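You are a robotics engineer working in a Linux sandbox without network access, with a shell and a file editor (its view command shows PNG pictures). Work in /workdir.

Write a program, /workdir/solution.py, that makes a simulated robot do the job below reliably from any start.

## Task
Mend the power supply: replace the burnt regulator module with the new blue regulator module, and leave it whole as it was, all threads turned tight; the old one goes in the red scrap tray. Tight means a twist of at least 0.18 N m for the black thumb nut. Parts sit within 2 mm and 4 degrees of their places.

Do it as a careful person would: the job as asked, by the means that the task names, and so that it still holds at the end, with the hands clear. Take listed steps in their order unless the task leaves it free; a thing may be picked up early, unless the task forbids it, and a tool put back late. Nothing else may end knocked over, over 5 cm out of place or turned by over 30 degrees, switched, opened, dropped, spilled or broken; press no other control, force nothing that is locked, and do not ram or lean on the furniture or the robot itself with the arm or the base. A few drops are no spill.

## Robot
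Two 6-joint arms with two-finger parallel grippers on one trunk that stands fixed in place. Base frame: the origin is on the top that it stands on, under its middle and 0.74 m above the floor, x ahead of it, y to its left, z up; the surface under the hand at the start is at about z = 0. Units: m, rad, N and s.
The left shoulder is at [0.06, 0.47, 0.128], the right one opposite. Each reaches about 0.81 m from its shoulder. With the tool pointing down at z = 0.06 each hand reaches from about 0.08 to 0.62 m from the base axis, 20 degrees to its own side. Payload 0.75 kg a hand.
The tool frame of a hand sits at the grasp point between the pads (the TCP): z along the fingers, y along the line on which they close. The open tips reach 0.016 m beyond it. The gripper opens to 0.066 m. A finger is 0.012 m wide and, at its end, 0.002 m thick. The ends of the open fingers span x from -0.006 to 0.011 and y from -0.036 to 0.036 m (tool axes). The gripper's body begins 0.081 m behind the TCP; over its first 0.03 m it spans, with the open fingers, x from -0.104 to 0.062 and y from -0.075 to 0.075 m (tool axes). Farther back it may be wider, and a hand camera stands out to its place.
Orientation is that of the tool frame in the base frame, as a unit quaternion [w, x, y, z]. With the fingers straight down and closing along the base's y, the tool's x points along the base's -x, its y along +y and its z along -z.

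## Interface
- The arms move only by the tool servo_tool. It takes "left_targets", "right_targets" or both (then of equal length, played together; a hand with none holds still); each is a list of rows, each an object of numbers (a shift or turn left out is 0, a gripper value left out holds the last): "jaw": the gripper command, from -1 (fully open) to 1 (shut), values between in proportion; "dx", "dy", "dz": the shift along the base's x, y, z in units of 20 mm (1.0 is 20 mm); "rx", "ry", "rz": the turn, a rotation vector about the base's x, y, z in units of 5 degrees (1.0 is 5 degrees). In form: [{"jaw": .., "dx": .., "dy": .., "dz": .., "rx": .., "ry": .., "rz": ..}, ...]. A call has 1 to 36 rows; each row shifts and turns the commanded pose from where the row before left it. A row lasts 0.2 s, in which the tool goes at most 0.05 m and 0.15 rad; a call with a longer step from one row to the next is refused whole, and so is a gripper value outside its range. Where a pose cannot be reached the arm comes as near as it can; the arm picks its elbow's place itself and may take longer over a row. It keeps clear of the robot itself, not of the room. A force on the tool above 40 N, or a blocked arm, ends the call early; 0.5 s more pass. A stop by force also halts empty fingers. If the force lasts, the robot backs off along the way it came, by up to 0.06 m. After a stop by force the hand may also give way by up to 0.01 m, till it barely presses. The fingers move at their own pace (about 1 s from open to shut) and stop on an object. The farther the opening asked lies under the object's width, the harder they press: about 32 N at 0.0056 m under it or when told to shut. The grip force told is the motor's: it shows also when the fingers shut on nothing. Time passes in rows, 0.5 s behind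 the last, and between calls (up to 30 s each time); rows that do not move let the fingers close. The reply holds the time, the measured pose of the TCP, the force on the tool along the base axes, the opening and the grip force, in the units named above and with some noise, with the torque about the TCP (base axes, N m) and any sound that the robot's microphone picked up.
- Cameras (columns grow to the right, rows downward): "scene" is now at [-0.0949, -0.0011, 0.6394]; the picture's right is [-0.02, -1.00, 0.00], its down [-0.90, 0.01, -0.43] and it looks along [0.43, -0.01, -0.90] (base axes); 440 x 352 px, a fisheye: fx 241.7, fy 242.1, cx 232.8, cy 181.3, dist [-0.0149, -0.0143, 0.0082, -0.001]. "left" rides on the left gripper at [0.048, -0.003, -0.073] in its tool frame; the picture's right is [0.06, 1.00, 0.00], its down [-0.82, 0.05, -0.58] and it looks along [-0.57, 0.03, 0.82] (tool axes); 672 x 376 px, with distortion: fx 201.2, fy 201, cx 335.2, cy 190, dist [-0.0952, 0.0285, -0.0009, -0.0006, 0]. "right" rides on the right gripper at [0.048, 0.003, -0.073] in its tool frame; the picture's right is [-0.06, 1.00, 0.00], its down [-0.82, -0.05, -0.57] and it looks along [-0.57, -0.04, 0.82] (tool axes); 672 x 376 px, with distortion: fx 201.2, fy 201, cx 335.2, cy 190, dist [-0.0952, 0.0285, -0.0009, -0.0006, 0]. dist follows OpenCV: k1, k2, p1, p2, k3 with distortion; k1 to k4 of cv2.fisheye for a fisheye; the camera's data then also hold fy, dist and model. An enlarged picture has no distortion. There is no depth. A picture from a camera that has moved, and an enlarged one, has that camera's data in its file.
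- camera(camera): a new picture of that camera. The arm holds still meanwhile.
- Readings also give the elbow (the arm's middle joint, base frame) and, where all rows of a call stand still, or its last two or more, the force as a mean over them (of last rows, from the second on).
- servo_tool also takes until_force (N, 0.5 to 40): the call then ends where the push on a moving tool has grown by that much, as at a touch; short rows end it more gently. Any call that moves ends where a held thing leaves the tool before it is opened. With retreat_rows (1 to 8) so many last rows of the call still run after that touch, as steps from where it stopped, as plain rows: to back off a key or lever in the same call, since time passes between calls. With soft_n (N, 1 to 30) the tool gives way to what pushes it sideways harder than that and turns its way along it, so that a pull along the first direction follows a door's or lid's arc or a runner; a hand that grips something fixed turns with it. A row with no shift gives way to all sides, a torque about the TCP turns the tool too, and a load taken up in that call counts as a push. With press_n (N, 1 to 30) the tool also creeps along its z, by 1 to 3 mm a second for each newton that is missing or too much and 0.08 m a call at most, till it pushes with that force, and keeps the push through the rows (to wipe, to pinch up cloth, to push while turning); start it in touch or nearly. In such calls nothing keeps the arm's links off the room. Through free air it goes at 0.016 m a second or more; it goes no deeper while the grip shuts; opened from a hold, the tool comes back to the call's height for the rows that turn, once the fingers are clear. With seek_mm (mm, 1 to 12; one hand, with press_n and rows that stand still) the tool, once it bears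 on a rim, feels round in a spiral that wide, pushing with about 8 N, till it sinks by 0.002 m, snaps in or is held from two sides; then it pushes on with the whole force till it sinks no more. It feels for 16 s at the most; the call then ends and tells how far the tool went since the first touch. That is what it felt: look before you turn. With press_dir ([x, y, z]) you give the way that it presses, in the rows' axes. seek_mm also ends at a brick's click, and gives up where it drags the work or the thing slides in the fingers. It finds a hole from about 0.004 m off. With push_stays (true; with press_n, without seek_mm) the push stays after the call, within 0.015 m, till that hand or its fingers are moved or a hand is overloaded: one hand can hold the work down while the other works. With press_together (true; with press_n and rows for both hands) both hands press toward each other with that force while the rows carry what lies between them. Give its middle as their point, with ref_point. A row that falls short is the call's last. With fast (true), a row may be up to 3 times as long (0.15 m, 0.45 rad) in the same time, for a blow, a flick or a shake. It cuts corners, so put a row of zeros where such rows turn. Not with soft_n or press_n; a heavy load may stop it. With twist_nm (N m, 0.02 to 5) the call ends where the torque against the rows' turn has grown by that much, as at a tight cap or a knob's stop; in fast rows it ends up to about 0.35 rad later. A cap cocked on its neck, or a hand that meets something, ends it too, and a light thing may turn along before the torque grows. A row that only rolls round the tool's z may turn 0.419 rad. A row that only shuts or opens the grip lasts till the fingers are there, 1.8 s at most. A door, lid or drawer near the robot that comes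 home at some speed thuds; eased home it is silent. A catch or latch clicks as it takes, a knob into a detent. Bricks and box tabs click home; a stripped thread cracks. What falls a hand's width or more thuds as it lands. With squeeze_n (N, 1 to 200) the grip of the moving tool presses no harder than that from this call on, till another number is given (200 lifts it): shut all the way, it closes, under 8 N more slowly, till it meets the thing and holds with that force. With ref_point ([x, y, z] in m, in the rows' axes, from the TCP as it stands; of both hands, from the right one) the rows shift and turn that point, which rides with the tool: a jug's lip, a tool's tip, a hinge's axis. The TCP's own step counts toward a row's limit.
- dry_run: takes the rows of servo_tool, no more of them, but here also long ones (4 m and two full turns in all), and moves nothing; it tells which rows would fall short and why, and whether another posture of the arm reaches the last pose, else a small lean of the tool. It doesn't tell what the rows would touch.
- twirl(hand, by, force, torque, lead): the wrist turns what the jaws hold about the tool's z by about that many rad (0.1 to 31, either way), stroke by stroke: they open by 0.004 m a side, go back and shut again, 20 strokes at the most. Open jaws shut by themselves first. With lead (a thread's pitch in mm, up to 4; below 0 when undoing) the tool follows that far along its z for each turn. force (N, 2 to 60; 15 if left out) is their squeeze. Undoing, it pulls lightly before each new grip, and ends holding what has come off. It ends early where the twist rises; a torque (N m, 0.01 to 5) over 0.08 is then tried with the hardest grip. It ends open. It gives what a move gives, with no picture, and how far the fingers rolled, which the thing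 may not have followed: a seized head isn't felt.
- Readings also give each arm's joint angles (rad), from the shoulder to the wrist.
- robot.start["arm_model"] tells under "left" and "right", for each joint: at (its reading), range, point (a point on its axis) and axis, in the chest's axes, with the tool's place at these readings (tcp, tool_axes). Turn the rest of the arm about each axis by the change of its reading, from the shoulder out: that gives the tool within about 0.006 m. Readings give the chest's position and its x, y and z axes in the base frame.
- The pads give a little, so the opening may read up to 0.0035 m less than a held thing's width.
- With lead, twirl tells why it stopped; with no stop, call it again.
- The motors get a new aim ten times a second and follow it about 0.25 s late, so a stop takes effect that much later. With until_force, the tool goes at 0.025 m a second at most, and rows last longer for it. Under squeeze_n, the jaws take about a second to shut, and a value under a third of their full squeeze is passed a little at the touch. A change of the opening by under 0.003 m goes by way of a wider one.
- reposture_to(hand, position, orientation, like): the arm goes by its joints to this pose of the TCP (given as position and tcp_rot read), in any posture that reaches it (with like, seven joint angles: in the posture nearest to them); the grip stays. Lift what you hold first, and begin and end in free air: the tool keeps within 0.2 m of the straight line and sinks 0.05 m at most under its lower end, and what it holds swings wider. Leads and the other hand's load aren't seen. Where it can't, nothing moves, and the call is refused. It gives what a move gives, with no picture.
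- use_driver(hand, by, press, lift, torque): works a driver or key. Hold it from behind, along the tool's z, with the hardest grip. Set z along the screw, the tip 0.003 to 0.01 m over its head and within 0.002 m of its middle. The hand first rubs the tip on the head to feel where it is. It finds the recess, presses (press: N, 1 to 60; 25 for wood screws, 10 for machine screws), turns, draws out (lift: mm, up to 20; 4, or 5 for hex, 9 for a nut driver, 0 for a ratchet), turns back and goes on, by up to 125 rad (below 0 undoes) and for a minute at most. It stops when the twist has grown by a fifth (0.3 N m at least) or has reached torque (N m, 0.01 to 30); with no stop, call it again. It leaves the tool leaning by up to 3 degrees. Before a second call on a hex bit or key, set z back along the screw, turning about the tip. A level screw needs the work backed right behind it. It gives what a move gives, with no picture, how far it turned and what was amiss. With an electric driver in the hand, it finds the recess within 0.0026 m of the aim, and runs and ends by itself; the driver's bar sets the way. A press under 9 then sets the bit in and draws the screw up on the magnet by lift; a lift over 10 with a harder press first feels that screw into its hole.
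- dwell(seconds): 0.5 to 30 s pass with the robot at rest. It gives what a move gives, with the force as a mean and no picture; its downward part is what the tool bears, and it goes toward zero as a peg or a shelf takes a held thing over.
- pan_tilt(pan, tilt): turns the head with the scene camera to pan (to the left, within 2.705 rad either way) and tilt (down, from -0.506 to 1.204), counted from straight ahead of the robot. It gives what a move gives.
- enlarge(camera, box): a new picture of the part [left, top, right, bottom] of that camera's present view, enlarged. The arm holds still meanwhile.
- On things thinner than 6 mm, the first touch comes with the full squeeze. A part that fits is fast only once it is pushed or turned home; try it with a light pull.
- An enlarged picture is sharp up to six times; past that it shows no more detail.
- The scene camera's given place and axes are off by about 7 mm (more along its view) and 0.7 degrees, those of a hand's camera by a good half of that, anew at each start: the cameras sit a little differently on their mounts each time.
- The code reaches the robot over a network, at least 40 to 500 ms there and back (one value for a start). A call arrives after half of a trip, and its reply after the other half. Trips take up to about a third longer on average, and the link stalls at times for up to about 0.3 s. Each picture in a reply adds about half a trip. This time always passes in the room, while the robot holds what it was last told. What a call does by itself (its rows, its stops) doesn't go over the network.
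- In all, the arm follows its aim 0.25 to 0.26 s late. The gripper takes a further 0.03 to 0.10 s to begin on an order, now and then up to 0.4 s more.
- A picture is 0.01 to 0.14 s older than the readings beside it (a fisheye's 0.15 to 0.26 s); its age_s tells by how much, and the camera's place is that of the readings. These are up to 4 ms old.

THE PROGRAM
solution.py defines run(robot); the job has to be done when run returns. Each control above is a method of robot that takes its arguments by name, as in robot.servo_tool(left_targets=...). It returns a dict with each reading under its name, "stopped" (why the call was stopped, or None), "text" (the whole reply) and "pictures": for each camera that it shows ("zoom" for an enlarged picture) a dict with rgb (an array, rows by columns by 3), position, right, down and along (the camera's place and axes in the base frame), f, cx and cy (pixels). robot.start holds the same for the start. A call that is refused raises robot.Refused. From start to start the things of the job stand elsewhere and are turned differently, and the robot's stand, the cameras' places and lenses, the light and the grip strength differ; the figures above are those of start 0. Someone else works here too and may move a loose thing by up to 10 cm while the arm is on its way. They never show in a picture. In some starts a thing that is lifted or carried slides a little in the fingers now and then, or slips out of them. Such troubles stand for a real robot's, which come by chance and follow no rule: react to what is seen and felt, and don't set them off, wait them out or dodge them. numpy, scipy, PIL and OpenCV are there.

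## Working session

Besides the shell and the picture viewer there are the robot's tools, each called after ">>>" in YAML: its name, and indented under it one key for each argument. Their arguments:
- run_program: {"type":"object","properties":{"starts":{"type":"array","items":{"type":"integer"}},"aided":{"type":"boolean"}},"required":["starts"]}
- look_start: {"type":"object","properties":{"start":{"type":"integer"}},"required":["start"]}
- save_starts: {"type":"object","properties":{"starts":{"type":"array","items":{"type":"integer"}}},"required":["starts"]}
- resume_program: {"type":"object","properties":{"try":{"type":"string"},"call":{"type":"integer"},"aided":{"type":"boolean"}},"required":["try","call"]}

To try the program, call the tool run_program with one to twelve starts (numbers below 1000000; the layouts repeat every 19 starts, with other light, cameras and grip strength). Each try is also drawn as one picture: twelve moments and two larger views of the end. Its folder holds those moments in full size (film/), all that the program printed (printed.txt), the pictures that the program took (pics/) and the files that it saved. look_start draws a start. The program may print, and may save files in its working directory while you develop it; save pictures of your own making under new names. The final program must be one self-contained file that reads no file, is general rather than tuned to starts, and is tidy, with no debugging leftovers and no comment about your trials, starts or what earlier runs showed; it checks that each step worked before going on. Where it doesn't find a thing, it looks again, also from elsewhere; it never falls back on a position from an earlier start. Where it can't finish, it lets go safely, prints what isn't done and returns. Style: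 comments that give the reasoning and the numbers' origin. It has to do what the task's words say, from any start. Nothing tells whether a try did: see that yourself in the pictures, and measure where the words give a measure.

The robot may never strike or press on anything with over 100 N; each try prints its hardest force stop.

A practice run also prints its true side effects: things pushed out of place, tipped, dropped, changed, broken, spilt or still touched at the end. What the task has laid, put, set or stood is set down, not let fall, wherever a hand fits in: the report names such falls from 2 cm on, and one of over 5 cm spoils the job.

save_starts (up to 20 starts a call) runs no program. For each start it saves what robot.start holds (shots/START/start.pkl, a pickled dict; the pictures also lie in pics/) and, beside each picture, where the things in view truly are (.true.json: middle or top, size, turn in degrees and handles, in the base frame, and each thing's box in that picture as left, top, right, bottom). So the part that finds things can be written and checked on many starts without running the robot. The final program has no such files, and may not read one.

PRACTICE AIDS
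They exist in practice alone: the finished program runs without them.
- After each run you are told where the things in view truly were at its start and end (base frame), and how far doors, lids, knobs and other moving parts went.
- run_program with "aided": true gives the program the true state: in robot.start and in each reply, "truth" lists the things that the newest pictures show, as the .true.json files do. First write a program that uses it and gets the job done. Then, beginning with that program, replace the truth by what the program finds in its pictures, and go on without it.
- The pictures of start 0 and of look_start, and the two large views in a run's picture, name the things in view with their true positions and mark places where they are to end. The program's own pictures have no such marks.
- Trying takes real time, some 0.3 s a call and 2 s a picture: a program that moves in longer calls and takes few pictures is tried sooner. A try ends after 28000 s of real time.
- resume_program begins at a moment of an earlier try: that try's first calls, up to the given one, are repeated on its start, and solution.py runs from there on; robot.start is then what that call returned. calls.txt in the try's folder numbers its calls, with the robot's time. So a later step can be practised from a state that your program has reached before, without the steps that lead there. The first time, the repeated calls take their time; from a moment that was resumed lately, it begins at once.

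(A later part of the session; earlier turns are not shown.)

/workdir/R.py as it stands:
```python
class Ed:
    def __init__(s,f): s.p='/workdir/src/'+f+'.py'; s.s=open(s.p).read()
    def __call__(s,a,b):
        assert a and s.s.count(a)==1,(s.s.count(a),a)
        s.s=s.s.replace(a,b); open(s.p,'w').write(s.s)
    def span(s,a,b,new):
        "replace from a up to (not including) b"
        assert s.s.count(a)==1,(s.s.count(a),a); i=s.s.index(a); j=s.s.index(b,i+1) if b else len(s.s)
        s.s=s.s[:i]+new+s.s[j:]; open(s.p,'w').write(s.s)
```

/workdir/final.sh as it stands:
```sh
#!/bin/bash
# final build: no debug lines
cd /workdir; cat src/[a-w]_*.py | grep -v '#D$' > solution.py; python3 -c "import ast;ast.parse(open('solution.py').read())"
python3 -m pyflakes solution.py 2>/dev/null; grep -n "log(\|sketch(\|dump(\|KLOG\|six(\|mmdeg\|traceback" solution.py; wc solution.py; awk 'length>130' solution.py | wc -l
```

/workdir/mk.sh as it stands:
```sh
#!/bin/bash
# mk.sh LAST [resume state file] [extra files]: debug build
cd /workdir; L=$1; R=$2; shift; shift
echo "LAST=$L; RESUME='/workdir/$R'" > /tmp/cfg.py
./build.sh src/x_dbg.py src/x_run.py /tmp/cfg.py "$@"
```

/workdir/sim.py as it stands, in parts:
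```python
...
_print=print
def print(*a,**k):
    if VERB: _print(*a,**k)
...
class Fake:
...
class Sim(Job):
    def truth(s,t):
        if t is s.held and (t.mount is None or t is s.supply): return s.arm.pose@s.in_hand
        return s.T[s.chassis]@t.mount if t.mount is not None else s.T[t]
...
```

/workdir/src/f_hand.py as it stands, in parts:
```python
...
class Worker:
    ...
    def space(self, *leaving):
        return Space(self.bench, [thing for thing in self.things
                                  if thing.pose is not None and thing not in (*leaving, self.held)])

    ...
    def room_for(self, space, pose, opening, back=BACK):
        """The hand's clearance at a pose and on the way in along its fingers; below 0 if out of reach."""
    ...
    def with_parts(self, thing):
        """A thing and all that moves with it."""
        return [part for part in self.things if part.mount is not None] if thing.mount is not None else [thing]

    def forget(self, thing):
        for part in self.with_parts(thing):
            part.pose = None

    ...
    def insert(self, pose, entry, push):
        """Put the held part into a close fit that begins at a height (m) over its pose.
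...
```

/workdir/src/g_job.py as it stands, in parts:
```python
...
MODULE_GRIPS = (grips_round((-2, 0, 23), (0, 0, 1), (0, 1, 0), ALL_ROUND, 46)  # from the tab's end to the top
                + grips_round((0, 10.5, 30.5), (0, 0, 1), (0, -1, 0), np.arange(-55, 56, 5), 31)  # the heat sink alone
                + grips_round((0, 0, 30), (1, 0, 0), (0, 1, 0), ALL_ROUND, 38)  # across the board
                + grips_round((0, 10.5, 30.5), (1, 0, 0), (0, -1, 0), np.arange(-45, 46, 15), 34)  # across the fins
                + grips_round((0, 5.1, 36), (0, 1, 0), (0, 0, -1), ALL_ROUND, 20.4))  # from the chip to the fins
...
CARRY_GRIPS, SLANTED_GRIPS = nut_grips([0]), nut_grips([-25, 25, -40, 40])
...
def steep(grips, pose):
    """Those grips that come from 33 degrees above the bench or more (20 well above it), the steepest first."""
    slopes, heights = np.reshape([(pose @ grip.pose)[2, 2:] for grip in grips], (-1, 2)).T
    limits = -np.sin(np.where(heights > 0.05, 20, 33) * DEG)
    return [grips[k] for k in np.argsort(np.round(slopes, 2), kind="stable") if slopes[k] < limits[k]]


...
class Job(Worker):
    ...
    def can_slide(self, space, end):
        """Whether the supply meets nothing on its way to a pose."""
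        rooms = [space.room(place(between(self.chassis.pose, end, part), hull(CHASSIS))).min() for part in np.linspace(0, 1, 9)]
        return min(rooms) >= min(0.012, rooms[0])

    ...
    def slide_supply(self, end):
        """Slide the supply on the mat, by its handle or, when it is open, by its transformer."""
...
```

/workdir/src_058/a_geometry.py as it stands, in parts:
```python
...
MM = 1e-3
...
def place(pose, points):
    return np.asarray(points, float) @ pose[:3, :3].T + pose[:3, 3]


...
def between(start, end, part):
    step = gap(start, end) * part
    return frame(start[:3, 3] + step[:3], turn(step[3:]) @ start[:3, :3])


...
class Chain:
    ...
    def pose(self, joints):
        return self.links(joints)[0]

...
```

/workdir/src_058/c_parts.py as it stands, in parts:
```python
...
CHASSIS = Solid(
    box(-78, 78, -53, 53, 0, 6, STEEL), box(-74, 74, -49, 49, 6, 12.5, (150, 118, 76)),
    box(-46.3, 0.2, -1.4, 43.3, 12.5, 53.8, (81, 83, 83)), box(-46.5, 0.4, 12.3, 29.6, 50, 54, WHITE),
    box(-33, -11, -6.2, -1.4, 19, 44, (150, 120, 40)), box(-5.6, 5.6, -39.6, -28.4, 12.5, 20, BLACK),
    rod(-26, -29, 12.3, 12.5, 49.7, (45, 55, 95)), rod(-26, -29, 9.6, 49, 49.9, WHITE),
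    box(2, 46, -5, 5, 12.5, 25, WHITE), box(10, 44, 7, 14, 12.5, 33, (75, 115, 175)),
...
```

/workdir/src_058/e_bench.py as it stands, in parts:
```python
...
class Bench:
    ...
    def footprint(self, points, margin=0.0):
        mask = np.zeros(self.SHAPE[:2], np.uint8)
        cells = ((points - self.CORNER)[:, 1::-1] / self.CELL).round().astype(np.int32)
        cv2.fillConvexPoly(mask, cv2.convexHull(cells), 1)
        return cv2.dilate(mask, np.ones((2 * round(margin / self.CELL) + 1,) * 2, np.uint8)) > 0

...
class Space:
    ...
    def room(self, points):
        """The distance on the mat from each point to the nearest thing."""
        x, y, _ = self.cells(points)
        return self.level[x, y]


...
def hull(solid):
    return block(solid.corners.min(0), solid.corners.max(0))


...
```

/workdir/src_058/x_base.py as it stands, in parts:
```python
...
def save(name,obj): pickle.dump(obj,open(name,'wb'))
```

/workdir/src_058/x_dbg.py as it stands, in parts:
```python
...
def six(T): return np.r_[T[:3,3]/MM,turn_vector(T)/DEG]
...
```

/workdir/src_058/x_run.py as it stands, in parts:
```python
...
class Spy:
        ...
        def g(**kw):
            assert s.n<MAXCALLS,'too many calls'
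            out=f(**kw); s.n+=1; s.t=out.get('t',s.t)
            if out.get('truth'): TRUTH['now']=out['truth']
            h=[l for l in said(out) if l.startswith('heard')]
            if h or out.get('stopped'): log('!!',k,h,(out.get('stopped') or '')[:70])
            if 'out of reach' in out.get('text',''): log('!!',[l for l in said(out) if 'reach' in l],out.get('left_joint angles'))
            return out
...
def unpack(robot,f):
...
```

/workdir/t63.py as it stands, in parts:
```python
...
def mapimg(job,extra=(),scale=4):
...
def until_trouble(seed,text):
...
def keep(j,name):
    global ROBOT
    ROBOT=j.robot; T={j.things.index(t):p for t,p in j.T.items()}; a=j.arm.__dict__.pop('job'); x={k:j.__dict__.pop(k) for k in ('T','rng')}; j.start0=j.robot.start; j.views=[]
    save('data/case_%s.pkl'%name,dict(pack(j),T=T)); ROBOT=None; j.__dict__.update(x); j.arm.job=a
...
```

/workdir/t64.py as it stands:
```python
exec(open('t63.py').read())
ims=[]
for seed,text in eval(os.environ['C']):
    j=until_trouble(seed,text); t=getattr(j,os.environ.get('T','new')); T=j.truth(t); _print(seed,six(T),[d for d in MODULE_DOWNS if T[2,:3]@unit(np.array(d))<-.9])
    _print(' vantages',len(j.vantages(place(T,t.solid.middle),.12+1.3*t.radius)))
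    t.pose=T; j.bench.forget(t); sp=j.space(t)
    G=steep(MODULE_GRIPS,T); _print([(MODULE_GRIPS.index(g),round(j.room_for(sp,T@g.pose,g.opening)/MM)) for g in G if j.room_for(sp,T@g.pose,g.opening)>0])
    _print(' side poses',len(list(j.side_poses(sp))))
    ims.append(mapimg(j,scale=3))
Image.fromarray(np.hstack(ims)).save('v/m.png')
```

```bash
cd /workdir; grep -a "slid\|from home\|=====\|cover on" runs/059_start57/log.txt | cut -c1-150; grep -a "truth the cover\|truth the chassis" runs/059_start57/log.txt | awk '{print $1,$4,$5,$6,$7,$NF}' | awk '{k=int(substr($3,2)/4) int($4/4) $NF; if(k!=l)print; l=k}' | cut -c1-80 | head -40; for d in runs/05[89]_*; do echo $(basename $d) $(grep -a "\] stud" $d/log.txt | awk '{print $3}') hovers $(grep -ac hover $d/log.txt); done; wc -l /tmp/sim_c.txt; grep -a "FAIL\|room\|way\|reach\|cannot\|CRASH" /tmp/sim_c.txt | cut -c1-260
```

```text
[0] ===== 0 get ready 0 cpu 0.644
[76] ===== 1 bring the supply within reach 143.1 cpu 26.4784
[79] slide [  4.4   19.51   0.    -0.05   0.03 -16.  ] 1
[95] sliding [  4.89  19.39  -0.15  -0.01   0.04 -15.97] [0. 0. 0. 0. 0. 0.] [ 2.9 -2.6  0.6] 0.0131
[98] sliding [  7.18  14.51  -0.22  -0.08   0.15 -11.82] [ 5.55  7.52  5.17  0.53 -0.24 -0.86] [  3.2 -12.4  -3.3] 0.0139
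[101] sliding [ 4.15  4.61 -0.32  0.12  0.25 -4.74] [ 8.09  9.3   5.25  0.51 -0.74 -0.86] [  0.6 -13.   -3.1] 0.014
[104] sliding [ 1.9  -2.18 -0.06 -0.05 -0.01  0.11] [ 8.95  7.26  5.21  0.39 -0.8  -0.83] [ -0.9 -11.   -5.6] 0.0136
[111] ===== 2 turn the new module on its side 197.4 cpu 32.6074
[140] ===== 3 undo the first nut 262.9 cpu 42.9256
[234] ===== 4 undo the second nut 422.2 cpu 46.5122
[330] ===== 5 lift the cover off 585.4 cpu 49.1595
[371] ===== 6 put the burnt module in the scrap tray 647.1 cpu 51.6272
[424] ===== 7 plug the new module in 728.9 cpu 53.9615
[485] ===== 8 put the cover on 818.5 cpu 60.9404
[560] cover on [319.61  98.18  -0.1   -0.08   0.02 -71.77]
[560] ===== 9 fasten the first nut 924.1 cpu 63.9244
[714] ===== 10 fasten the second nut 1216.0 cpu 69.4404
[819] ===== 11 put the supply back in its place 1431.8 cpu 73.2732
[822] from home [  5.69 -34.44   0.15   0.17  -0.03  18.02]
[822] ===== 12 take the hand clear 1435.5 cpu 73.7663
[823] ===== end 1438.8 cpu 73.8371
[70] cover [321.62 68.67 52.75] -56.0
[98] cover [318.93 73.66 52.47] -61.0
[101] cover [321.84 83.73 52.56] -68.0
[104] cover [324.33 90.36 52.3 -72.0
[105] cover [324.18 90.5 52.75] -73.0
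[241] cover [323.76 90.8 52.49] -73.0
[333] cover [320.43 97.36 52.7 -72.0
[337] cover [319.94 97.58 52.45] -72.0
[353] cover [459.13 139.4 68.38] -72.0
[362] cover [460. 140. 44.25] -72.0
[368] cover [460.93 139.96 43.19] -72.0
[371] chassis [320. 97.29 41.42] -72.0
[381] chassis [319.79 97.43 41.43] -72.0
[489] cover [460.84 139.98 43.27] -72.0
[492] chassis [319.38 98.3 41.31] -72.0
[496] cover [460.36 140.31 43.24] -72.0
[505] cover [459.63 140.62 73.77] -71.0
[508] cover [318.71 99.49 143.04] -72.0
[541] cover [318.08 99.36 83.02] -73.0
[554] cover [319.4 98.3 52.31] -72.0
[714] cover [317.38 99.55 52.66] -74.0
[819] cover [316.1 103.24 52.51] -74.0
[822] cover [315.99 103.27 52.6 -74.0
058_start57 hovers 1
058_start60 1.0 1.0 hovers 4
058_start67 hovers 2
058_start71 0.875 1.0 hovers 6
058_start72 1.0 0.9583 hovers 6
058_start73 1.0 1.0 hovers 5
059_start57 1.0 1.0 hovers 4
059_start60 1.0 1.0 hovers 9
059_start62 1.0 1.0 hovers 4
059_start67 0.9583 0.625 hovers 9
37 /tmp/sim_c.txt
208 053_start18 FAIL step 10 194 s; SLIP a thumb nut [0.31 0.15]; MOVE the cover [0.33 0.4 ]; MOVE a thumb nut [0.13 0.18]; there is no room to turn a thumb nut x6
224 058_start72 FAIL step 2 55 s; SLIP the new module [0.22 0.03]; there is no room to turn the new module x5
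```

```bash
cd /workdir && cat > t69.py <<'E'
exec(open('t63.py').read())
j=unpack(Fake(),'runs/059_start57/state11.pkl'); sp=j.space(*j.with_parts(j.cover))
_print([round(sp.room(place(between(j.chassis.pose,j.home,p),hull(CHASSIS))).min()/MM) for p in np.linspace(0,1,9)])
ims=[mapimg(j,[(place(j.home,hull(CHASSIS)),(0,160,0))],scale=3)]
for seed in (208,224):
    j=until_trouble(seed,'no room'); keep(j,seed); ims.append(mapimg(j,scale=3))
    for t in [j.new]+j.nuts:
        if t.mount is None:
            T=j.truth(t); _print(seed,t.name,six(T),t.fallen); sp=j.space(t); G=steep(MODULE_GRIPS,T) if t is j.new else CARRY_GRIPS+SLANTED_GRIPS
            _print([(k,round(j.room_for(sp,T@g.pose,g.opening)/MM)) for k,g in enumerate(G) if j.room_for(sp,T@g.pose,g.opening)>0][:30])
Image.fromarray(np.hstack(ims)).save('v/m.png')
E
time python3 t69.py
```

```text
[18, 16, 13, 9, 8, 4, 0, 0, 0]
208 a thumb nut [309.04 148.1    0.     0.     0.    47.78] True
[(31, 6)]
224 the new module [ 223.1    25.34   18.92  100.18   49.98 -106.31] True
[]
real	1m20.070s
user	1m17.195s
sys	0m0.791s
```

View /workdir/v/m.png

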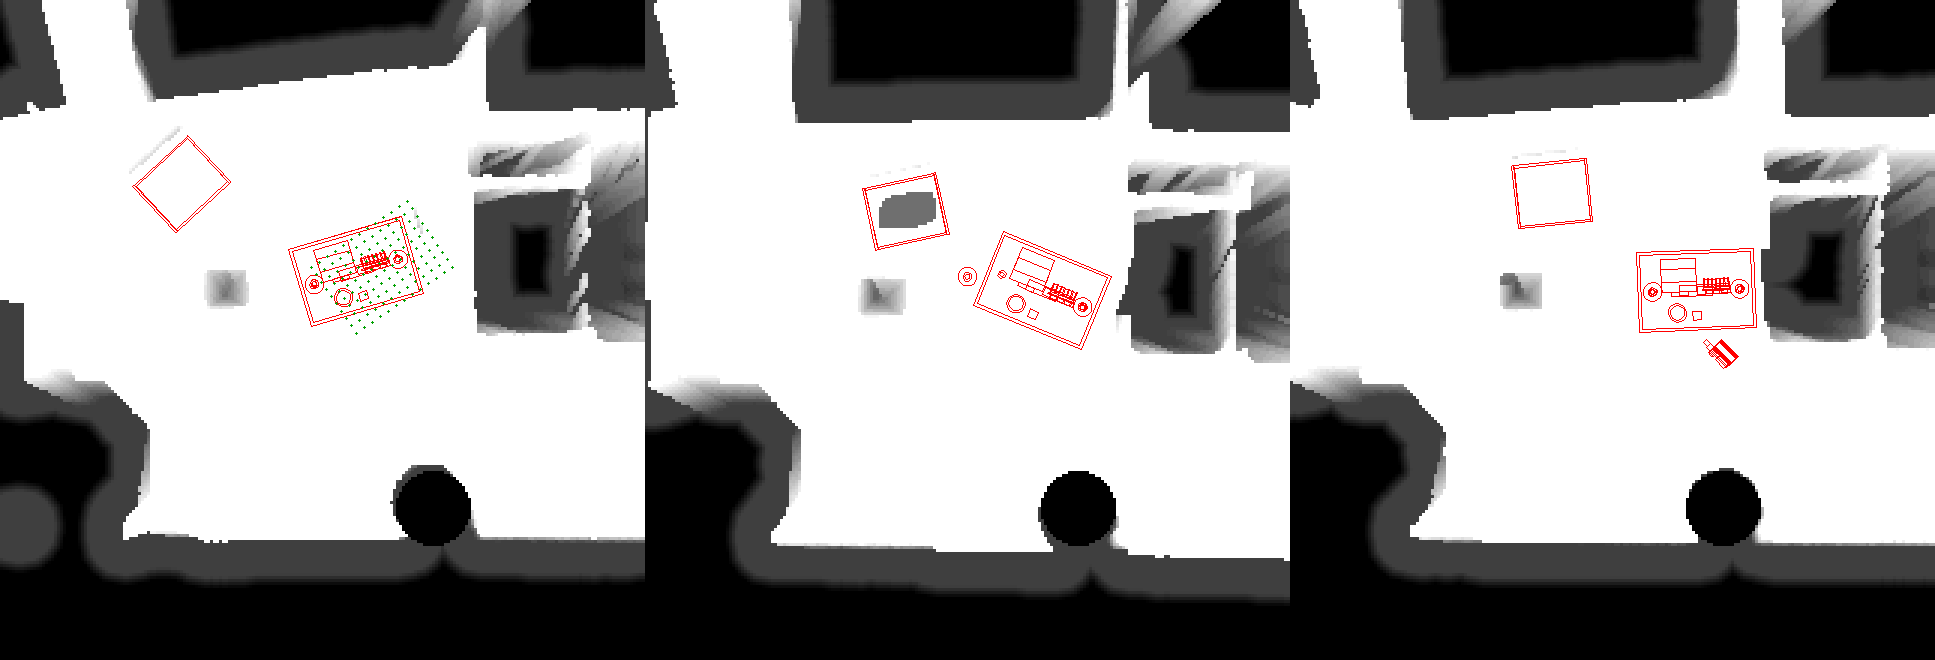

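```bash
cd /workdir && grep -n "bench.forget" src/[a-w]_*.py && cat > /tmp/e.py <<'E'
import sys; sys.path.insert(0,'/workdir')
from R import Ed
r=Ed('e_bench')
r('''    def forget(self, thing):
        """Take a thing that has been recognised off the map: its own shape is known better."""
        self.heights[self.footprint(place(thing.pose, thing.solid.corners), 8 * MM)] = 0
''','''    def forget(self, solid, pose):
        """Take a thing that has been recognised off the map: its own shape is known better."""
        self.heights[self.footprint(place(pose, solid.corners), 8 * MM)] = 0
''')
r=Ed('f_hand')
r('self.bench.forget(thing)','self.bench.forget(thing.solid, thing.pose)')
r('self.bench.forget(part)','self.bench.forget(part.solid, part.pose)')
r=Ed('g_job')
r('''    def can_slide(self, space, end):
        """Whether the supply meets nothing on its way to a pose."""
        rooms = [space.room(place(between(self.chassis.pose, end, part), hull(CHASSIS))).min() for part in np.linspace(0, 1, 9)]
        return min(rooms) >= min(0.012, rooms[0])
''','''    def can_slide(self, space, end, margin=0.012):
        """Whether the supply keeps a margin (m) from everything on its way to a pose, or at least the one it has now."""
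        poses = (between(self.chassis.pose, end, part) for part in np.linspace(0, 1, 9))
        rooms = [space.room(place(pose, hull(CHASSIS))).min() for pose in poses]
        return min(rooms) >= min(margin, rooms[0])
''')
r('''            if not self.can_slide(self.space(*self.with_parts(self.cover)), home):
                break
            self.slide_supply(home)
''','''            self.bench.forget(CHASSIS, home)  # it has stood there, so what the map shows there is its own shadow
            space = self.space(*self.with_parts(self.cover))
            ends = [end for end in (between(now, home, part) for part in (1, 0.6, 0.3)) if self.can_slide(space, end, 4 * MM)]
            if not ends:
                break
            self.slide_supply(ends[0])
''')
E
python3 /tmp/e.py; sed -i 's/j.bench.forget(t)/j.bench.forget(t.solid,t.pose)/' t64.py; pkill -f sim.py; wc -l /tmp/sim_c.txt; grep -a "FAIL\|room\|way\|reach\|cannot\|CRASH" /tmp/sim_c.txt | cut -c1-260 | tail -n +3; (nohup python3 sim.py 245 400 > /tmp/sim_d.txt 2>&1 &); ./mk.sh 19 runs/059_start57/state11.pkl; grep -a "===== 11" runs/059_start57/log.txt
```

```text
src/f_hand.py:218:                self.bench.forget(thing)
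src/f_hand.py:358:            self.bench.forget(part)
39 /tmp/sim_c.txt
[819] ===== 11 put the supply back in its place 1431.8 cpu 73.2732
```

>>> resume_program:
  try: "059_start57"
  call: 819
  aided: true

```text
start 57: the program ran to its end; ended at 1480 s after 34 calls; force stops 0; side effects: none; picture: runs/060_start57/film.png
truly, at the start (base frame, m): power supply chassis middle [0.314, 0.06, 0.042], turned -56.0 degrees; power supply cover middle [0.314, 0.06, 0.053], turned -56.0 degrees; blue regulator module middle [0.395, 0.209, 0.01], turned -114.0 degrees; black thumb nut middle [0.282, 0.108, 0.079], turned -56.0 degrees; black thumb nut middle [0.346, 0.012, 0.079], turned -56.0 degrees; red scrap tray top [0.43, 0.325, 0.004], turned -47.0 degrees; holding bar middle [0.34, -0.423, 0.018], turned -90.0 degrees; pink bar rest middle [0.34, -0.423, 0.007], turned -90.0 degrees; red scrap tray middle [0.43, 0.325, 0.014], turned 133.0 degrees; pink module holder middle [0.285, 0.265, 0.011], turned -90.0 degrees; computer leaflet middle [0.614, -0.298, 0.133], turned -90.0 degrees; power supply leaflet middle [0.654, 0.173, 0.133], turned -84.0 degrees; green blade fuse middle [0.452, -0.172, 0.024], turned -90.0 degrees; program card middle [0.394, -0.127, 0.044], turned -90.0 degrees; sound card middle [0.362, -0.127, 0.044], turned -90.0 degrees; processor card middle [0.33, -0.127, 0.044], turned -90.0 degrees
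truly, at the end (base frame, m): power supply chassis middle [0.312, 0.06, 0.042], turned -58.0 degrees; power supply cover middle [0.312, 0.06, 0.053], turned -58.0 degrees; blue regulator module middle [0.331, 0.039, 0.041], turned -57.0 degrees; black thumb nut middle [0.281, 0.109, 0.079], turned 56.0 degrees; black thumb nut middle [0.343, 0.011, 0.079], turned 59.0 degrees; burnt regulator module middle [0.424, 0.332, 0.022], turned 62.0 degrees; red scrap tray top [0.431, 0.325, 0.004], turned -47.0 degrees; pink module holder middle [0.285, 0.265, 0.011], turned -90.0 degrees; holding bar middle [0.34, -0.423, 0.018], turned -90.0 degrees; pink bar rest middle [0.34, -0.423, 0.007], turned -90.0 degrees; red scrap tray middle [0.431, 0.325, 0.014], turned 133.0 degrees; spacer sleeve middle [0.452, -0.078, 0.046], turned 90.0 degrees; serial card middle [0.298, -0.127, 0.044], turned -90.0 degrees; video card middle [0.266, -0.127, 0.044], turned -90.0 degrees; processor card middle [0.33, -0.127, 0.044], turned -90.0 degrees; memory card middle [0.234, -0.127, 0.044], turned -90.0 degrees
```

```bash
cd /workdir; wc -l /tmp/sim_d.txt; grep -a "FAIL\|room\|way\|reach\|cannot\|CRASH" /tmp/sim_d.txt | cut -c1-260; ./final.sh; python3 - <<'E'
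import ast,re,collections
s=open('/workdir/solution.py').read(); t=ast.parse(s)
loads=collections.Counter(); stores=collections.Counter()
for n in ast.walk(t):
    if isinstance(n,ast.Name): (loads if isinstance(n.ctx,ast.Load) else stores)[n.id]+=1
    elif isinstance(n,ast.Attribute): (loads if isinstance(n.ctx,ast.Load) else stores)[n.attr]+=1
    elif isinstance(n,(ast.FunctionDef,ast.ClassDef)): stores[n.name]+=1
    elif isinstance(n,ast.alias): stores[n.asname or n.name]+=1
print('unused',[k for k in stores if not loads[k]])
import builtins
args={a.arg for n in ast.walk(t) if isinstance(n,ast.arguments) for a in n.args+n.kwonlyargs+[x for x in (n.vararg,n.kwarg) if x]}|{n.name for n in ast.walk(t) if isinstance(n,ast.ExceptHandler)}
print('undefined',{n.id for n in ast.walk(t) if isinstance(n,ast.Name) and n.id not in stores and n.id not in args and not hasattr(builtins,n.id)})
for f in ast.walk(t):
    if isinstance(f,ast.FunctionDef):
        L={n.id for n in ast.walk(f) if isinstance(n,ast.Name) and isinstance(n.ctx,ast.Load)}
        U=[n.id for n in ast.walk(f) if isinstance(n,ast.Name) and isinstance(n.ctx,ast.Store) and n.id not in L and n.id!='_']+[a.arg for a in f.args.args if a.arg not in L and a.arg!='self']
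        if U: print(f.name,U)
for k,l in enumerate(s.split('\n')):
    if len(l)>125: print(k+1,len(l),l.strip()[:60])
E
```

```text
69 /tmp/sim_d.txt
247 049_start0 FAIL step 8 15 s; MOVE the cover [ 0.12 -0.08]; the cover cannot be found x5
251 049_start4 FAIL step 6 30 s; MOVE the new module [0.39 0.1 ]; MOVE the new module [0.29 0.21]; SLIP the burnt module [0.35 0.18]; the burnt module is out of reach x5
254 049_start7 FAIL step 6 11 s; SLIP the burnt module [0.31 0.11]; the burnt module is out of reach x5
258 050_start11 FAIL step 3 76 s; SLIP a thumb nut [ 0.35 -0.02]; there is no room to turn a thumb nut x5
261 054_start14 OK 34 s; SLIP the burnt module [0.3  0.22]; MOVE the new module [0.13 0.  ]; there is no room to turn the new module
282 057_start35 FAIL step 5 30 s; MOVE the new module [0.32 0.13]; SLIP the new module [0.36 0.1 ]; no clear way for the hand x6
298 053_start13 FAIL step 3 125 s; SLIP a thumb nut [0.25 0.  ]; there is no room to turn a thumb nut x5
310 049_start6 FAIL step 4 46 s; SLIP a thumb nut [0.25 0.14]; there is no room to turn a thumb nut x5
138:    return np.log(np.asarray(rgb, np.float32) + 12)
1369:            patches = sorted(self.bench.patches(self.fixtures), key=lambda patch: abs(np.log(patch[0] / area)))
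  2301  14701 119170 solution.py
5
unused ['_', 'grip_force']
undefined set()
467 132 STUD_TIPS = [ring(np.array([0, 0, 83.5 * MM]), radius * MM, 
600 132 found = self.ranked(view, image, centre, self.doubt, [shift(
601 126 return [Fit([view], pose, self.solid.edges, np.array([0.15, 
635 135 return [pose for pose in poses if norm(place(pose, COVER.mid
761 126 self.note(self.robot.reposture_to(hand=self.side, position=p
1003 129 away = cv2.distanceTransform(1 - self.footprint(place(thing.
1803 126 ends = [end for end in (between(now, home, part) for part in
1822 127 """The grip and the end of the first of the fewest moves, th
1906 131 hands = np.vstack([place(module @ PLUG_GRIP.pose @ shift(z=-
1992 130 self.measure(nut, view, shift(x, y) @ nut.pose, leeway) for 
2096 138 other = cv2.morphologyEx((redness < 0.4 * np.percentile(redn
2145 128 if min(self.room_for(space, shift(z=up) @ chassis.pose @ gri
```

```bash
cd /workdir && cat src/a_geometry.py src/b_vision.py | grep -v '#D$'; sed -n 1,110p src/c_parts.py
```

```text
import itertools

import cv2
import numpy as np
from scipy import ndimage
from scipy.optimize import least_squares
from scipy.sparse.csgraph import connected_components
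from scipy.spatial.transform import Rotation

MM = 1e-3
DEG = np.pi / 180


class Trouble(Exception):
    """A step that could not be done or confirmed."""


# ---------------------------------------------------------------- geometry

def turn(vector):
    return cv2.Rodrigues(np.asarray(vector, float))[0]


def turn_vector(frame):
    return Rotation.from_matrix(frame[:3, :3]).as_rotvec()


def frame(position=(0, 0, 0), axes=np.eye(3)):
    result = np.eye(4)
    result[:3, :3], result[:3, 3] = axes, position
    return result


def shift(x=0.0, y=0.0, z=0.0):
    return frame((x, y, z))


def spin(x=0.0, y=0.0, z=0.0):
    return frame(axes=turn((x, y, z)))


def nudge(six):
    return frame(six[:3], turn(six[3:]))


def inverse(pose):
    return frame(-pose[:3, :3].T @ pose[:3, 3], pose[:3, :3].T)


def place(pose, points):
    return np.asarray(points, float) @ pose[:3, :3].T + pose[:3, 3]


def gap(start, end):
    """Shift and turn from one pose to another, in the base's axes."""
    return np.r_[end[:3, 3] - start[:3, 3], turn_vector(end[:3, :3] @ start[:3, :3].T)]


def between(start, end, part):
    step = gap(start, end) * part
    return frame(start[:3, 3] + step[:3], turn(step[3:]) @ start[:3, :3])


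def heading(pose):
    return np.arctan2(pose[1, 0], pose[0, 0])


def standing(x, y, yaw, z=0.0):
    return shift(x, y, z) @ spin(z=yaw)


def square(columns):
    """The rotation nearest to three axes that were rounded."""
    u, _, v = np.linalg.svd(np.array(columns, float).T)
    return u @ v


def unit(vector):
    return vector / (np.linalg.norm(vector, axis=-1, keepdims=True) + 1e-12)


def norm(vector):
    return np.linalg.norm(vector, axis=-1)


DOWN = spin(y=np.pi)  # fingers straight down, closing along y


class Chain:
    """The six moving joints of an arm, from robot.start["arm_model"]."""

    MOVING = [0, 1, 3, 4, 5, 6]

    def __init__(self, model, chest):
        self.at = np.array(model["at"])[self.MOVING]
        self.low, self.high = np.array(model["range"])[self.MOVING].T
        self.points = place(chest, np.array(model["point"])[self.MOVING])
        self.axes = unit(np.array(model["axis"])[self.MOVING] @ chest[:3, :3].T)
        self.tool = chest @ frame(model["tcp"], square(model["tool_axes"]))

    def links(self, joints):
        """The tool's pose and every joint's point and axis."""
        axes, offset, points, ways = np.eye(3), np.zeros(3), [], []
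        for point, axis, angle in zip(self.points, self.axes, joints - self.at):
            points.append(axes @ point + offset)
            ways.append(axes @ axis)
            axes = axes @ turn(axis * angle)
            offset = points[-1] - axes @ point
        return frame(offset, axes) @ self.tool, np.array(points), np.array(ways)

    def pose(self, joints):
        return self.links(joints)[0]

    def jacobian(self, joints):
        pose, points, ways = self.links(joints)
        return pose, np.vstack([np.cross(ways, pose[:3, 3] - points).T, ways.T])

    def solve(self, goal, joints):
        """Joint angles for a pose, by Newton steps from a posture; None if there are none."""
        for _ in range(30):
            pose, jacobian = self.jacobian(joints)
            error = gap(pose, goal)
            if np.abs(error).max() < 1e-6:
                return joints
            step = np.linalg.solve(jacobian.T @ jacobian + 1e-7 * np.eye(6), jacobian.T @ error)
            joints = joints + step * min(1.0, 0.5 / np.abs(step).max())
        return None


# ---------------------------------------------------------------- pictures

def camera_pose(picture):
    return frame(picture["position"], square([picture[k] for k in ("right", "down", "along")]))


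def tone(rgb):
    """Log colours: a step in them does not depend on how bright the light is."""
    return np.log(np.asarray(rgb, np.float32) + 12)


def tint(rgb):
    """Log colours as brightness, blueness and greenness."""
    return tone(rgb) @ np.array([[1 / 3, -1, -0.5], [1 / 3, 0, 1], [1 / 3, 1, -0.5]], np.float32)


class View:
    """An enlarged (so undistorted) picture and the pose of its camera."""

    def __init__(self, picture, pose, tool=None, joints=None, opening=None):
        self.rgb, self.f = picture["rgb"], picture["f"]
        self.centre = np.array([picture["cx"], picture["cy"]])
        self.pose, self.tool, self.joints, self.opening = pose, tool, joints, opening
        self.eye = pose[:3, 3]

    def project(self, points):
        local = (np.asarray(points) - self.eye) @ self.pose[:3, :3]
        return self.f * local[..., :2] / np.maximum(local[..., 2:], 1e-3) + self.centre

    def shows(self, pixels):
        return ((pixels > 3) & (pixels < np.array(self.rgb.shape[1::-1]) - 4)).all(-1)

    def rays(self, pixels):
        return unit(np.insert((pixels - self.centre) / self.f, 2, 1, -1) @ self.pose[:3, :3].T)

    def beside_mat(self):
        """The picture's tints less the mat's, whatever the light and the camera; NaN on the fingers."""
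        image, hidden = tint(cv2.GaussianBlur(self.rgb, (0, 0), 0.7)), finger_mask(self)
        bluish = (image[..., 1] > 0.13) & (image[..., 1] < 0.5) & (image[..., 0] > 3.8) & ~hidden
        image -= np.median(image[bluish], 0) if bluish.mean() > 0.02 else tint(TABLE)
        image[hidden] = np.nan
        return image

    def flatten(self, plane, half, cell, image=None):
        """The picture as it lies on the x-y plane of a frame: columns along x, rows along y."""
        x, y = np.meshgrid(*(np.arange(-round(h / cell), round(h / cell) + 1) * cell for h in half))
        pixels = self.project(place(plane, np.dstack([x, y, 0 * x]))).astype(np.float32)
        image = self.rgb if image is None else image
        blur = 0.4 * cell * self.f / norm(plane[:3, 3] - self.eye)
        if blur > 0.5:
            image = cv2.GaussianBlur(image, (0, 0), blur)
        return cv2.remap(image, pixels[..., 0], pixels[..., 1], cv2.INTER_LINEAR)


# A model of a thing's edges is an array with a row for each sample: its point, the edge's
# direction, the direction to the inner side, and the step in log colour towards that side
# (zeros: any step).
DARKER, LIGHTER, ANY = (-1, -1, -1), (1, 1, 1), (0, 0, 0)


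def edge(start, end, inward, step=ANY, spacing=2 * MM):
    start, end = np.array(start, float), np.array(end, float)
    length = norm(end - start)
    count = max(1, round(length / spacing))
    trim = min(0.6 * MM / length, 0.2)  # corners are blurred
    parts = trim + (1 - 2 * trim) * (np.arange(count) + 0.5) / count
    rest = np.tile([*unit(end - start), *inward, *step], (count, 1))
    return np.c_[start + parts[:, None] * (end - start), rest]


def outline(corners, step=ANY, spacing=2 * MM):
    corners = np.array(corners, float)
    middle = corners.mean(0)
    return np.vstack([edge(a, b, unit(middle - (a + b) / 2), step, spacing)
                      for a, b in zip(corners, np.roll(corners, -1, 0))])


def rectangle(x0, x1, y0, y1, z):
    return np.array([[x0, y0, z], [x1, y0, z], [x1, y1, z], [x0, y1, z]])


def ring(centre, radius, step=ANY, count=24):
    angles = np.arange(count) * 2 * np.pi / count
    out = np.c_[np.cos(angles), np.sin(angles), 0 * angles]
    return np.c_[centre + radius * out, np.cross([0, 0, 1], out), -out, np.tile(step, (count, 1))]


def moved(pose, edges):
    axes = pose[:3, :3].T
    return np.c_[place(pose, edges[:, :3]), edges[:, 3:6] @ axes, edges[:, 6:9] @ axes, edges[:, 9:]]


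TABLE = (92, 112, 128)  # the mat's colour; the other colours are given as they look beside it


def prism(polygon, low, high, colour, axis=2):
    """A convex part: a polygon drawn out along an axis (all in mm)."""
    return [np.insert(np.array(polygon, float), axis, level, 1) * MM for level in (low, high)] + [colour]


def box(x0, x1, y0, y1, z0, z1, colour):
    return prism([(x0, y0), (x1, y0), (x1, y1), (x0, y1)], z0, z1, colour)


def rod(a, b, radius, low, high, colour, sides=16, axis=2):
    angles = np.arange(sides) * 2 * np.pi / sides
    return prism(np.c_[a + radius * np.sin(angles), b + radius * np.cos(angles)], low, high, colour, axis)


class Solid:
    """A thing's shape and colours, as convex parts that rays can be cast at."""

    def __init__(self, *parts, spacing=2.3 * MM):
        planes, colours, samples, self.firsts = [], [], [], []
        for bottom, top, colour in parts:
            middle = (bottom.mean(0) + top.mean(0)) / 2
            sides = list(zip(bottom, np.roll(bottom, -1, 0), top, np.roll(top, -1, 0)))
            self.firsts.append(len(planes))
            for a, b, c, *_ in [bottom, top] + sides:
                normal = unit(np.cross(b - a, c - a) * 1e6)
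                normal *= np.sign(normal @ (a - middle))
                planes.append([*normal, normal @ a])
                colours.append(colour)
            for a, b, c, d in sides:
                samples += [edge(*ends, (0, 0, 0), spacing=spacing)[:, :6] for ends in ((a, b), (c, d), (a, c))
                            if norm(ends[0] - ends[1]) > 0.5 * MM]
        self.parts, self.planes, self.colours = parts, np.array(planes, np.float32), np.array(colours, float)
        self.owners = np.searchsorted(self.firsts, np.arange(len(planes)), "right") - 1
        self.samples = np.vstack(samples)
        self.corners = np.vstack([np.vstack(part[:2]) for part in parts])
        self.middle = (self.corners.min(0) + self.corners.max(0)) / 2

    def cast(self, pose, eye, rays):
        """How far each ray (base frame) goes till it hits, and the colour there, lit from above."""
        normals = self.planes[:, :3]
        slope = (rays @ pose[:3, :3]).astype(np.float32) @ normals.T + np.float32(1e-12)
        reach = (self.planes[:, 3] - normals @ place(inverse(pose), eye).astype(np.float32)) / slope
        entering = np.where(slope < 0, reach, -np.inf)
        near = np.maximum.reduceat(entering, self.firsts, 1)
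        far = np.minimum.reduceat(np.where(slope > 0, reach, np.inf), self.firsts, 1)
        depths = np.where((near < far) & (near > 0), near, np.inf)
        depth = depths.min(1)
        face = ((entering == depth[:, None]) & (self.owners == depths.argmin(1)[:, None])).argmax(1)
        light = 0.55 + 0.45 * np.maximum(normals[face] @ pose[2, :3], -0.5)
        return depth, np.where(np.isfinite(depth)[:, None], self.colours[face] * light[:, None], TABLE)

    def edges(self, view, pose, others=()):
        """The edges that show as a step of colour; others are (solid, pose) pairs near by."""
        points, along = place(pose, self.samples[:, :3]), self.samples[:, 3:] @ pose[:3, :3].T
        keep = np.flatnonzero(view.shows(view.project(points)) & ~behind_fingers(view, points))
        sight = points[keep] - view.eye
        distance, across = norm(sight), unit(np.cross(sight, along[keep]))
        step = across * np.maximum(0.2 * MM, 1.5 * distance / view.f)[:, None]
        rays = unit(np.r_[sight + step, sight - step])
        depth, colour = draw_on(view.eye, rays, [(self, pose), *others])
        change = np.subtract(*np.split(tone(colour), 2))
        shown = np.abs(np.minimum(*np.split(depth, 2)) - distance) < MM + 4 * norm(step)
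        shown &= (norm(change) > 0.3) & (norm(np.cross(unit(sight), along[keep])) > 0.3)
        return np.c_[self.samples[keep], across @ pose[:3, :3], change][shown]


def draw_on(eye, rays, solids):
    """The depth and colour that rays meet among some (solid, pose) pairs."""
    depths, colours = map(np.array, zip(*(solid.cast(pose, eye, rays) for solid, pose in solids)))
    return depths.min(0), colours[depths.argmin(0), np.arange(len(rays))]


def find_steps(view, image, edges, reach):
    """Colour steps across each sample (given in the base frame), within reach pixels of it."""
    pixels = view.project(edges[:, :3])
    along = unit(view.project(edges[:, :3] + 1e-4 * edges[:, 3:6]) - pixels)
    across = np.c_[-along[:, 1], along[:, 0]]
    inward = view.project(edges[:, :3] + 1e-4 * edges[:, 6:9]) - pixels
    across *= np.where((inward * across).sum(1) < 0, -1, 1)[:, None]
    stride = max(1.0, reach / 10)
    count = int(np.ceil(reach / stride)) + 2
    offsets = np.arange(-count, count + 1) * stride
    profile = 0
    for side in (-1.5, 0, 1.5):
        grid = pixels[:, None] + offsets[:, None] * across[:, None] + side * stride * along[:, None]
        grid = grid.astype(np.float32)
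        profile += cv2.remap(image, grid[..., 0], grid[..., 1], cv2.INTER_LINEAR,
                             borderMode=cv2.BORDER_REPLICATE) / 3
    slope = profile[:, 2:] - profile[:, :-2]
    wanted = edges[:, 9:]
    score = np.where(wanted.any(1)[:, None], np.einsum("nkc,nc->nk", slope, unit(wanted)), norm(slope))
    before, at, after = score[:, :-2], score[:, 1:-1], score[:, 2:]
    peak = (at >= before) & (at > after) & (at > 0.04) & view.shows(pixels)[:, None]
    where = offsets[2:-2] + stride * 0.5 * (before - after) / np.minimum(before - 2 * at + after, -1e-6)
    return pixels, across, np.where(peak, where, 0), np.where(peak, np.minimum(at / 0.25, 1), 0)


class Fit:
    """A thing's pose, found by drawing its model's edges onto the colour steps in pictures.

    model(view, pose) gives the edges that should show. The search narrows through the given
    reaches (m); leeway (m and rad, along the given axes) ties the pose softly to the guess.
    """

    def __init__(self, views, guess, model, reaches, leeway=(0.02,) * 3 + (0.2,) * 3, axes=np.eye(3)):
        turned = np.kron(np.eye(2), axes.T @ guess[:3, :3])
        pose, tie = guess, turned.T @ np.diag(1 / np.square(leeway)) @ turned
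        for reach in reaches:
            found = []
            for view in views:
                edges = model(view, pose)
                if len(edges):
                    span = max(2.5, reach * view.f / norm(place(pose, edges[:, :3].mean(0)) - view.eye))
                    image = cv2.GaussianBlur(tone(view.rgb), (0, 0), max(0.7, span / 10))
                    found.append((view, edges, span, *find_steps(view, image, moved(pose, edges), span)))
            for narrowing in (1.5, 2.5, 4, 5):
                self.stiffness, pull = np.zeros((6, 6)), np.zeros(6)
                self.matched = self.expected = 0
                for view, edges, span, pixels, across, where, strength in found:
                    width = max(0.6, span / narrowing)
                    local = (place(pose, edges[:, :3]) - view.eye) @ view.pose[:3, :3]
                    now = view.f * local[:, :2] / local[:, 2:] + view.centre
                    misses = where - ((now - pixels) * across).sum(1)[:, None]
                    weights = strength / (1 + (misses / width) ** 2) ** 2
                    best = np.arange(len(edges)), weights.argmax(1)
                    miss, weight = misses[best], weights[best]
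                    slope = view.f / local[:, 2:] * np.c_[across, -(across * local[:, :2]).sum(1) / local[:, 2]]
                    slope = slope @ view.pose[:3, :3].T @ pose[:3, :3]
                    slope = np.c_[slope, np.cross(edges[:, :3], slope)] / width
                    self.stiffness += slope.T @ (slope * weight[:, None])
                    pull += slope.T @ (weight * miss) / width
                    self.matched += int(((np.abs(miss) < 0.7 * span) & (strength[best] > 0.2)).sum())
                    self.expected += int(view.shows(pixels).sum())
                # Neighbouring samples err alike, so together they count as ten at the most.
                back, hold = inverse(pose) @ guess, tie * max(1, self.matched / 10)
                pull += hold @ np.r_[back[:3, 3], turn_vector(back)]
                pose = pose @ nudge(np.linalg.solve(self.stiffness + hold, pull))
        self.pose, self.views = pose, views
        self.share = self.matched / max(self.expected, 1)


def finger_edges(opening):
    """The outline of both fingertips in the tool frame, as measured in the hand's pictures."""
    edges = []
    for side in (-1, 1):
        near, far, far_back, outer, outer_back = (
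            (x * MM, side * (opening / 2 + y * MM), z * MM) for x, y, z in
            ((8.4, 0, 16.4), (-1.4, -0.13, 16.1), (-8.9, 1.96, -5), (8.3, 1.5, 16.85), (12.7, 11.15, -5)))
        edges += [edge(near, far, (0, side, 0), DARKER, 0.8 * MM),
                  edge(far, far_back, (0, side, 0), DARKER, 1.5 * MM),
                  edge(near, outer, (0, 0, -1), DARKER, 0.5 * MM),
                  edge(outer, outer_back, (0, 0, -1), DARKER, 1.5 * MM)]
    return np.vstack(edges)


def finger_corners(opening, side):
    """Corners of a hull round one finger (mm), from its tip back to the gripper's body."""
    corners = [(x, y, 17) for x in (-2, 9) for y in (-0.3, 2)]
    corners += [(x, y, z) for z, xs, ys in ((-5, (-9.5, 13.5), (1, 12)), (-45, (-22, 22), (4, 32)))
                for x in xs for y in ys]
    return (np.array(corners) * MM + (0, opening / 2, 0)) * (1, side, 1)


def finger_mask(view):
    """The pixels that a finger hides, or nearly hides, from a hand's camera."""
    mask = np.zeros(view.rgb.shape[:2], np.uint8)
    for side in (-1, 1) if view.tool is not None else ():
        corners = view.project(place(view.tool, finger_corners(view.opening, side)))
        cv2.fillConvexPoly(mask, cv2.convexHull(np.clip(corners, -9000, 9000).astype(np.int32)), 1)
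    return cv2.dilate(mask, np.ones((9, 9), np.uint8)) > 0


def behind_fingers(view, points):
    mask = finger_mask(view)
    column, row = np.clip(view.project(points), 0, np.array(mask.shape[::-1]) - 1).astype(int).T
    return mask[row, column]

# ---------------------------------------------------------------- the parts
# All sizes (mm) and colours were measured in the hand camera's pictures.

BLACK, WHITE, STEEL, BRASS = (43, 42, 42), (175, 178, 178), (143, 147, 149), (190, 150, 65)
BEIGE, RED, GREEN, BLUE = (195, 195, 180), (150, 55, 55), (50, 105, 75), (25, 70, 130)


class Grille:
    """Rows of 13 vents, 4 mm wide and 8 mm apart, on the x-y plane of a frame on the cover."""

    def __init__(self, face, rows, half_length):
        self.face, self.rows, self.half_length = face, rows, half_length
        self.pattern, outlines = np.zeros((91, 117), np.float32), []
        for x, y in itertools.product(range(-48, 49, 8), rows):
            self.pattern[45 + y - half_length:46 + y + half_length, 56 + x:61 + x] = 1
            outlines.append(outline(rectangle(x - 2, x + 2, y - half_length, y + half_length, 0) * MM, DARKER, 4 * MM))
        self.outlines = moved(face, np.vstack(outlines))

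    def facing(self, view, pose):
        face = pose @ self.face
        return unit(view.eye - face[:3, 3]) @ face[:3, 2]

    def edges(self, view, pose, others):
        """The outlines that neither the cover itself, the fingers nor other parts hide."""
        points = place(pose, self.outlines[:, :3])
        depth, _ = draw_on(view.eye, unit(points - view.eye), [(COVER, pose), *others])
        return self.outlines[(depth > norm(points - view.eye) - MM) & ~behind_fingers(view, points)]

    def poses(self, view, ends):
        """The cover's possible poses, if a run of slots with these ends (pixels) is one of the rows."""
        steps = norm(np.diff(ends.mean(1), axis=0))
        places = 8 * np.r_[0, np.cumsum(np.round(steps / np.median(steps)))]  # a slot may have been missed
        points = [(x - places[-1] / 2, y, 0) for x in places for y in (-self.half_length, self.half_length)]
        _, turns, shifts, _ = cv2.solvePnPGeneric(np.array(points) * MM, (ends.reshape(-1, 2) - view.centre) / view.f,
                                                  np.eye(3), None, flags=cv2.SOLVEPNP_IPPE)
        return [view.pose @ nudge(np.r_[at.ravel(), way.ravel()]) @ shift(y=-row * MM) @ inverse(self.face)
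                for way, at in zip(turns, shifts) for row in self.rows]

    def find(self, view, guess, others=()):
        """The cover's pose by these vents, from a guess within 3 cm and 12 degrees; None if they are not there."""
        best, image = (-1, None), np.where(finger_mask(view), 0, tone(view.rgb).mean(2))
        for yaw in np.arange(-12, 13, 3) * DEG:
            plane = guess @ self.face @ spin(z=yaw)
            grey = view.flatten(plane, (0.1, 0.085), MM, image)
            dents = cv2.morphologyEx(grey, cv2.MORPH_BLACKHAT, np.ones((1, 9), np.uint8))
            dents = np.where(dents < 0.7, np.minimum(dents, 0.2), 0).astype(np.float32)
            _, score, _, (x, y) = cv2.minMaxLoc(cv2.matchTemplate(dents, self.pattern, cv2.TM_CCOEFF_NORMED))
            if score > best[0]:
                best = (score, plane @ shift((x - 42) * MM, (y - 40) * MM) @ inverse(self.face))

        def fit_from(starts, *reaches):
            fits = [Fit([view], start, lambda view, pose: self.edges(view, pose, others), np.array(reaches) * MM)
                    for start in starts]
            return max(fits, key=lambda fit: 2 * fit.matched - fit.expected)

        fit = fit_from((best[1], guess), 3, 2, 1)
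        for span in (5, 1):  # the pattern repeats, so try its neighbours too
            fit = fit_from([fit.pose @ shift(k * 8 * MM) for k in range(-span, span + 1)], 1, 0.5)
        return fit if fit.share > 0.85 and fit.matched > 100 else None


# The supply's frame lies on the table under its middle, x along its length, towards the socket.
COVER_TOP = 73 * MM
STUDS = (shift(58 * MM), shift(-58 * MM))
# The flat inside a stud's chamfer mirrors the room, so it may show bright, dark or mottled.
STUD_TIPS = [ring(np.array([0, 0, 83.5 * MM]), radius * MM, step) for radius, step in ((2.05, LIGHTER), (1.9, DARKER), (1.95, ANY))]
SEAT = shift(27 * MM, 0, 18 * MM)  # a module's frame when it is plugged in
CHASSIS = Solid(
    box(-78, 78, -53, 53, 0, 6, STEEL), box(-74, 74, -49, 49, 6, 12.5, (150, 118, 76)),
    box(-46.3, 0.2, -1.4, 43.3, 12.5, 53.8, (81, 83, 83)), box(-46.5, 0.4, 12.3, 29.6, 50, 54, WHITE),
    box(-33, -11, -6.2, -1.4, 19, 44, (150, 120, 40)), box(-5.6, 5.6, -39.6, -28.4, 12.5, 20, BLACK),
    rod(-26, -29, 12.3, 12.5, 49.7, (45, 55, 95)), rod(-26, -29, 9.6, 49, 49.9, WHITE),
    box(2, 46, -5, 5, 12.5, 25, WHITE), box(10, 44, 7, 14, 12.5, 33, (75, 115, 175)),
    *[rod(x, 0, 5.7, 12.5, 70, BRASS, 6) for x in (-58, 58)],
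    *[rod(x, 0, 3, 70, 83.5, STEEL, 10) for x in (-58, 58)])
COVER = Solid(box(-78, 78, -53, 53, 8.5, 73, BEIGE), box(-22, 22, -7, 7, 73, 97, BLACK))
TOP_VENTS = Grille(shift(z=COVER_TOP), (-32, 32), 10)
SIDE_VENTS = Grille(shift(0, 53 * MM, 41.5 * MM) @ spin(x=-np.pi / 2), (0,), 15)
NUT = Solid(rod(0, 0, 6, 0, 5, BLACK, 12), rod(0, 0, 12.3, 5, 12.2, BLACK, 36),
            [rod(0, 0, 12.3, 12.2, 13, BLACK, 36)[0], *rod(0, 0, 11.4, 12.2, 13, BLACK, 36)[1:]],  # the chamfer
            rod(0, 0, 3.3, 12, 13.05, (12, 12, 12), 16), spacing=2 * MM)
TRAY_FLOOR = 4 * MM
TRAY = Solid(box(-47, 47, -39, 39, 0, 4, (130, 50, 50)), box(-50, -47, -42, 42, 0, 28, RED),
             box(47, 50, -42, 42, 0, 28, RED), box(-47, 47, -42, -39, 0, 28, RED), box(-47, 47, 39, 42, 0, 28, RED))


def module_solid(board, capacitor, sink):
    """A regulator module: z up from the end of its tab, x across it, y towards the heat sink."""
    return Solid(box(-15, 9, -0.8, 0.8, 0, 8, (150, 130, 70)), box(-19, 19, -0.8, 0.8, 8, 46, board),
                 box(-15, 15, -5.1, -0.8, 28, 44, (50, 48, 48)), box(-17, 17, 0.8, 3.3, 15, 46, sink),
                 *[rod(x, 19, 4, -5.1, -0.8, capacitor, 12, axis=1) for x in (-10, 0, 10)],
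                 *[box(x - 0.7, x + 0.7, 3.3, 15.3, 15, 46, sink) for x in np.linspace(-16.2, 16.2, 7)],
                 spacing=1.5 * MM)


NEW_MODULE = module_solid(GREEN, (200, 160, 55), BLUE)
OLD_MODULE = module_solid((58, 54, 42), BLACK, BLACK)
SMALL = (NUT, NEW_MODULE, OLD_MODULE)
# Which way is down when a module lies still. On its side it leans on the board's edge and a fin.
FACE_UP, FACE_DOWN, ON_SIDE, ON_OTHER_SIDE, ON_HEAD = (0, 1, 0), (0, -1, 0), (14.5, 2.1, 0), (-14.5, 2.1, 0), (0, 0, 1)
MODULE_DOWNS = (FACE_UP, FACE_DOWN, ON_SIDE, ON_OTHER_SIDE, ON_HEAD)
UPRIGHT = (0, 0, -1)
# A part that has fallen may lean any way (these directions lie 23 degrees apart) and lie on top of another.
ANY_DOWN = [(np.sqrt(1 - z * z) * np.cos(2.4 * k), np.sqrt(1 - z * z) * np.sin(2.4 * k), z)
            for k, z in enumerate(np.linspace(-1, 1, 80))]
FALL_LEVELS = (0, 0.02, 0.045, 0.07)
STRESS = np.float32([1, 1, 2])  # greenness varies about half as much as the other tints do
```

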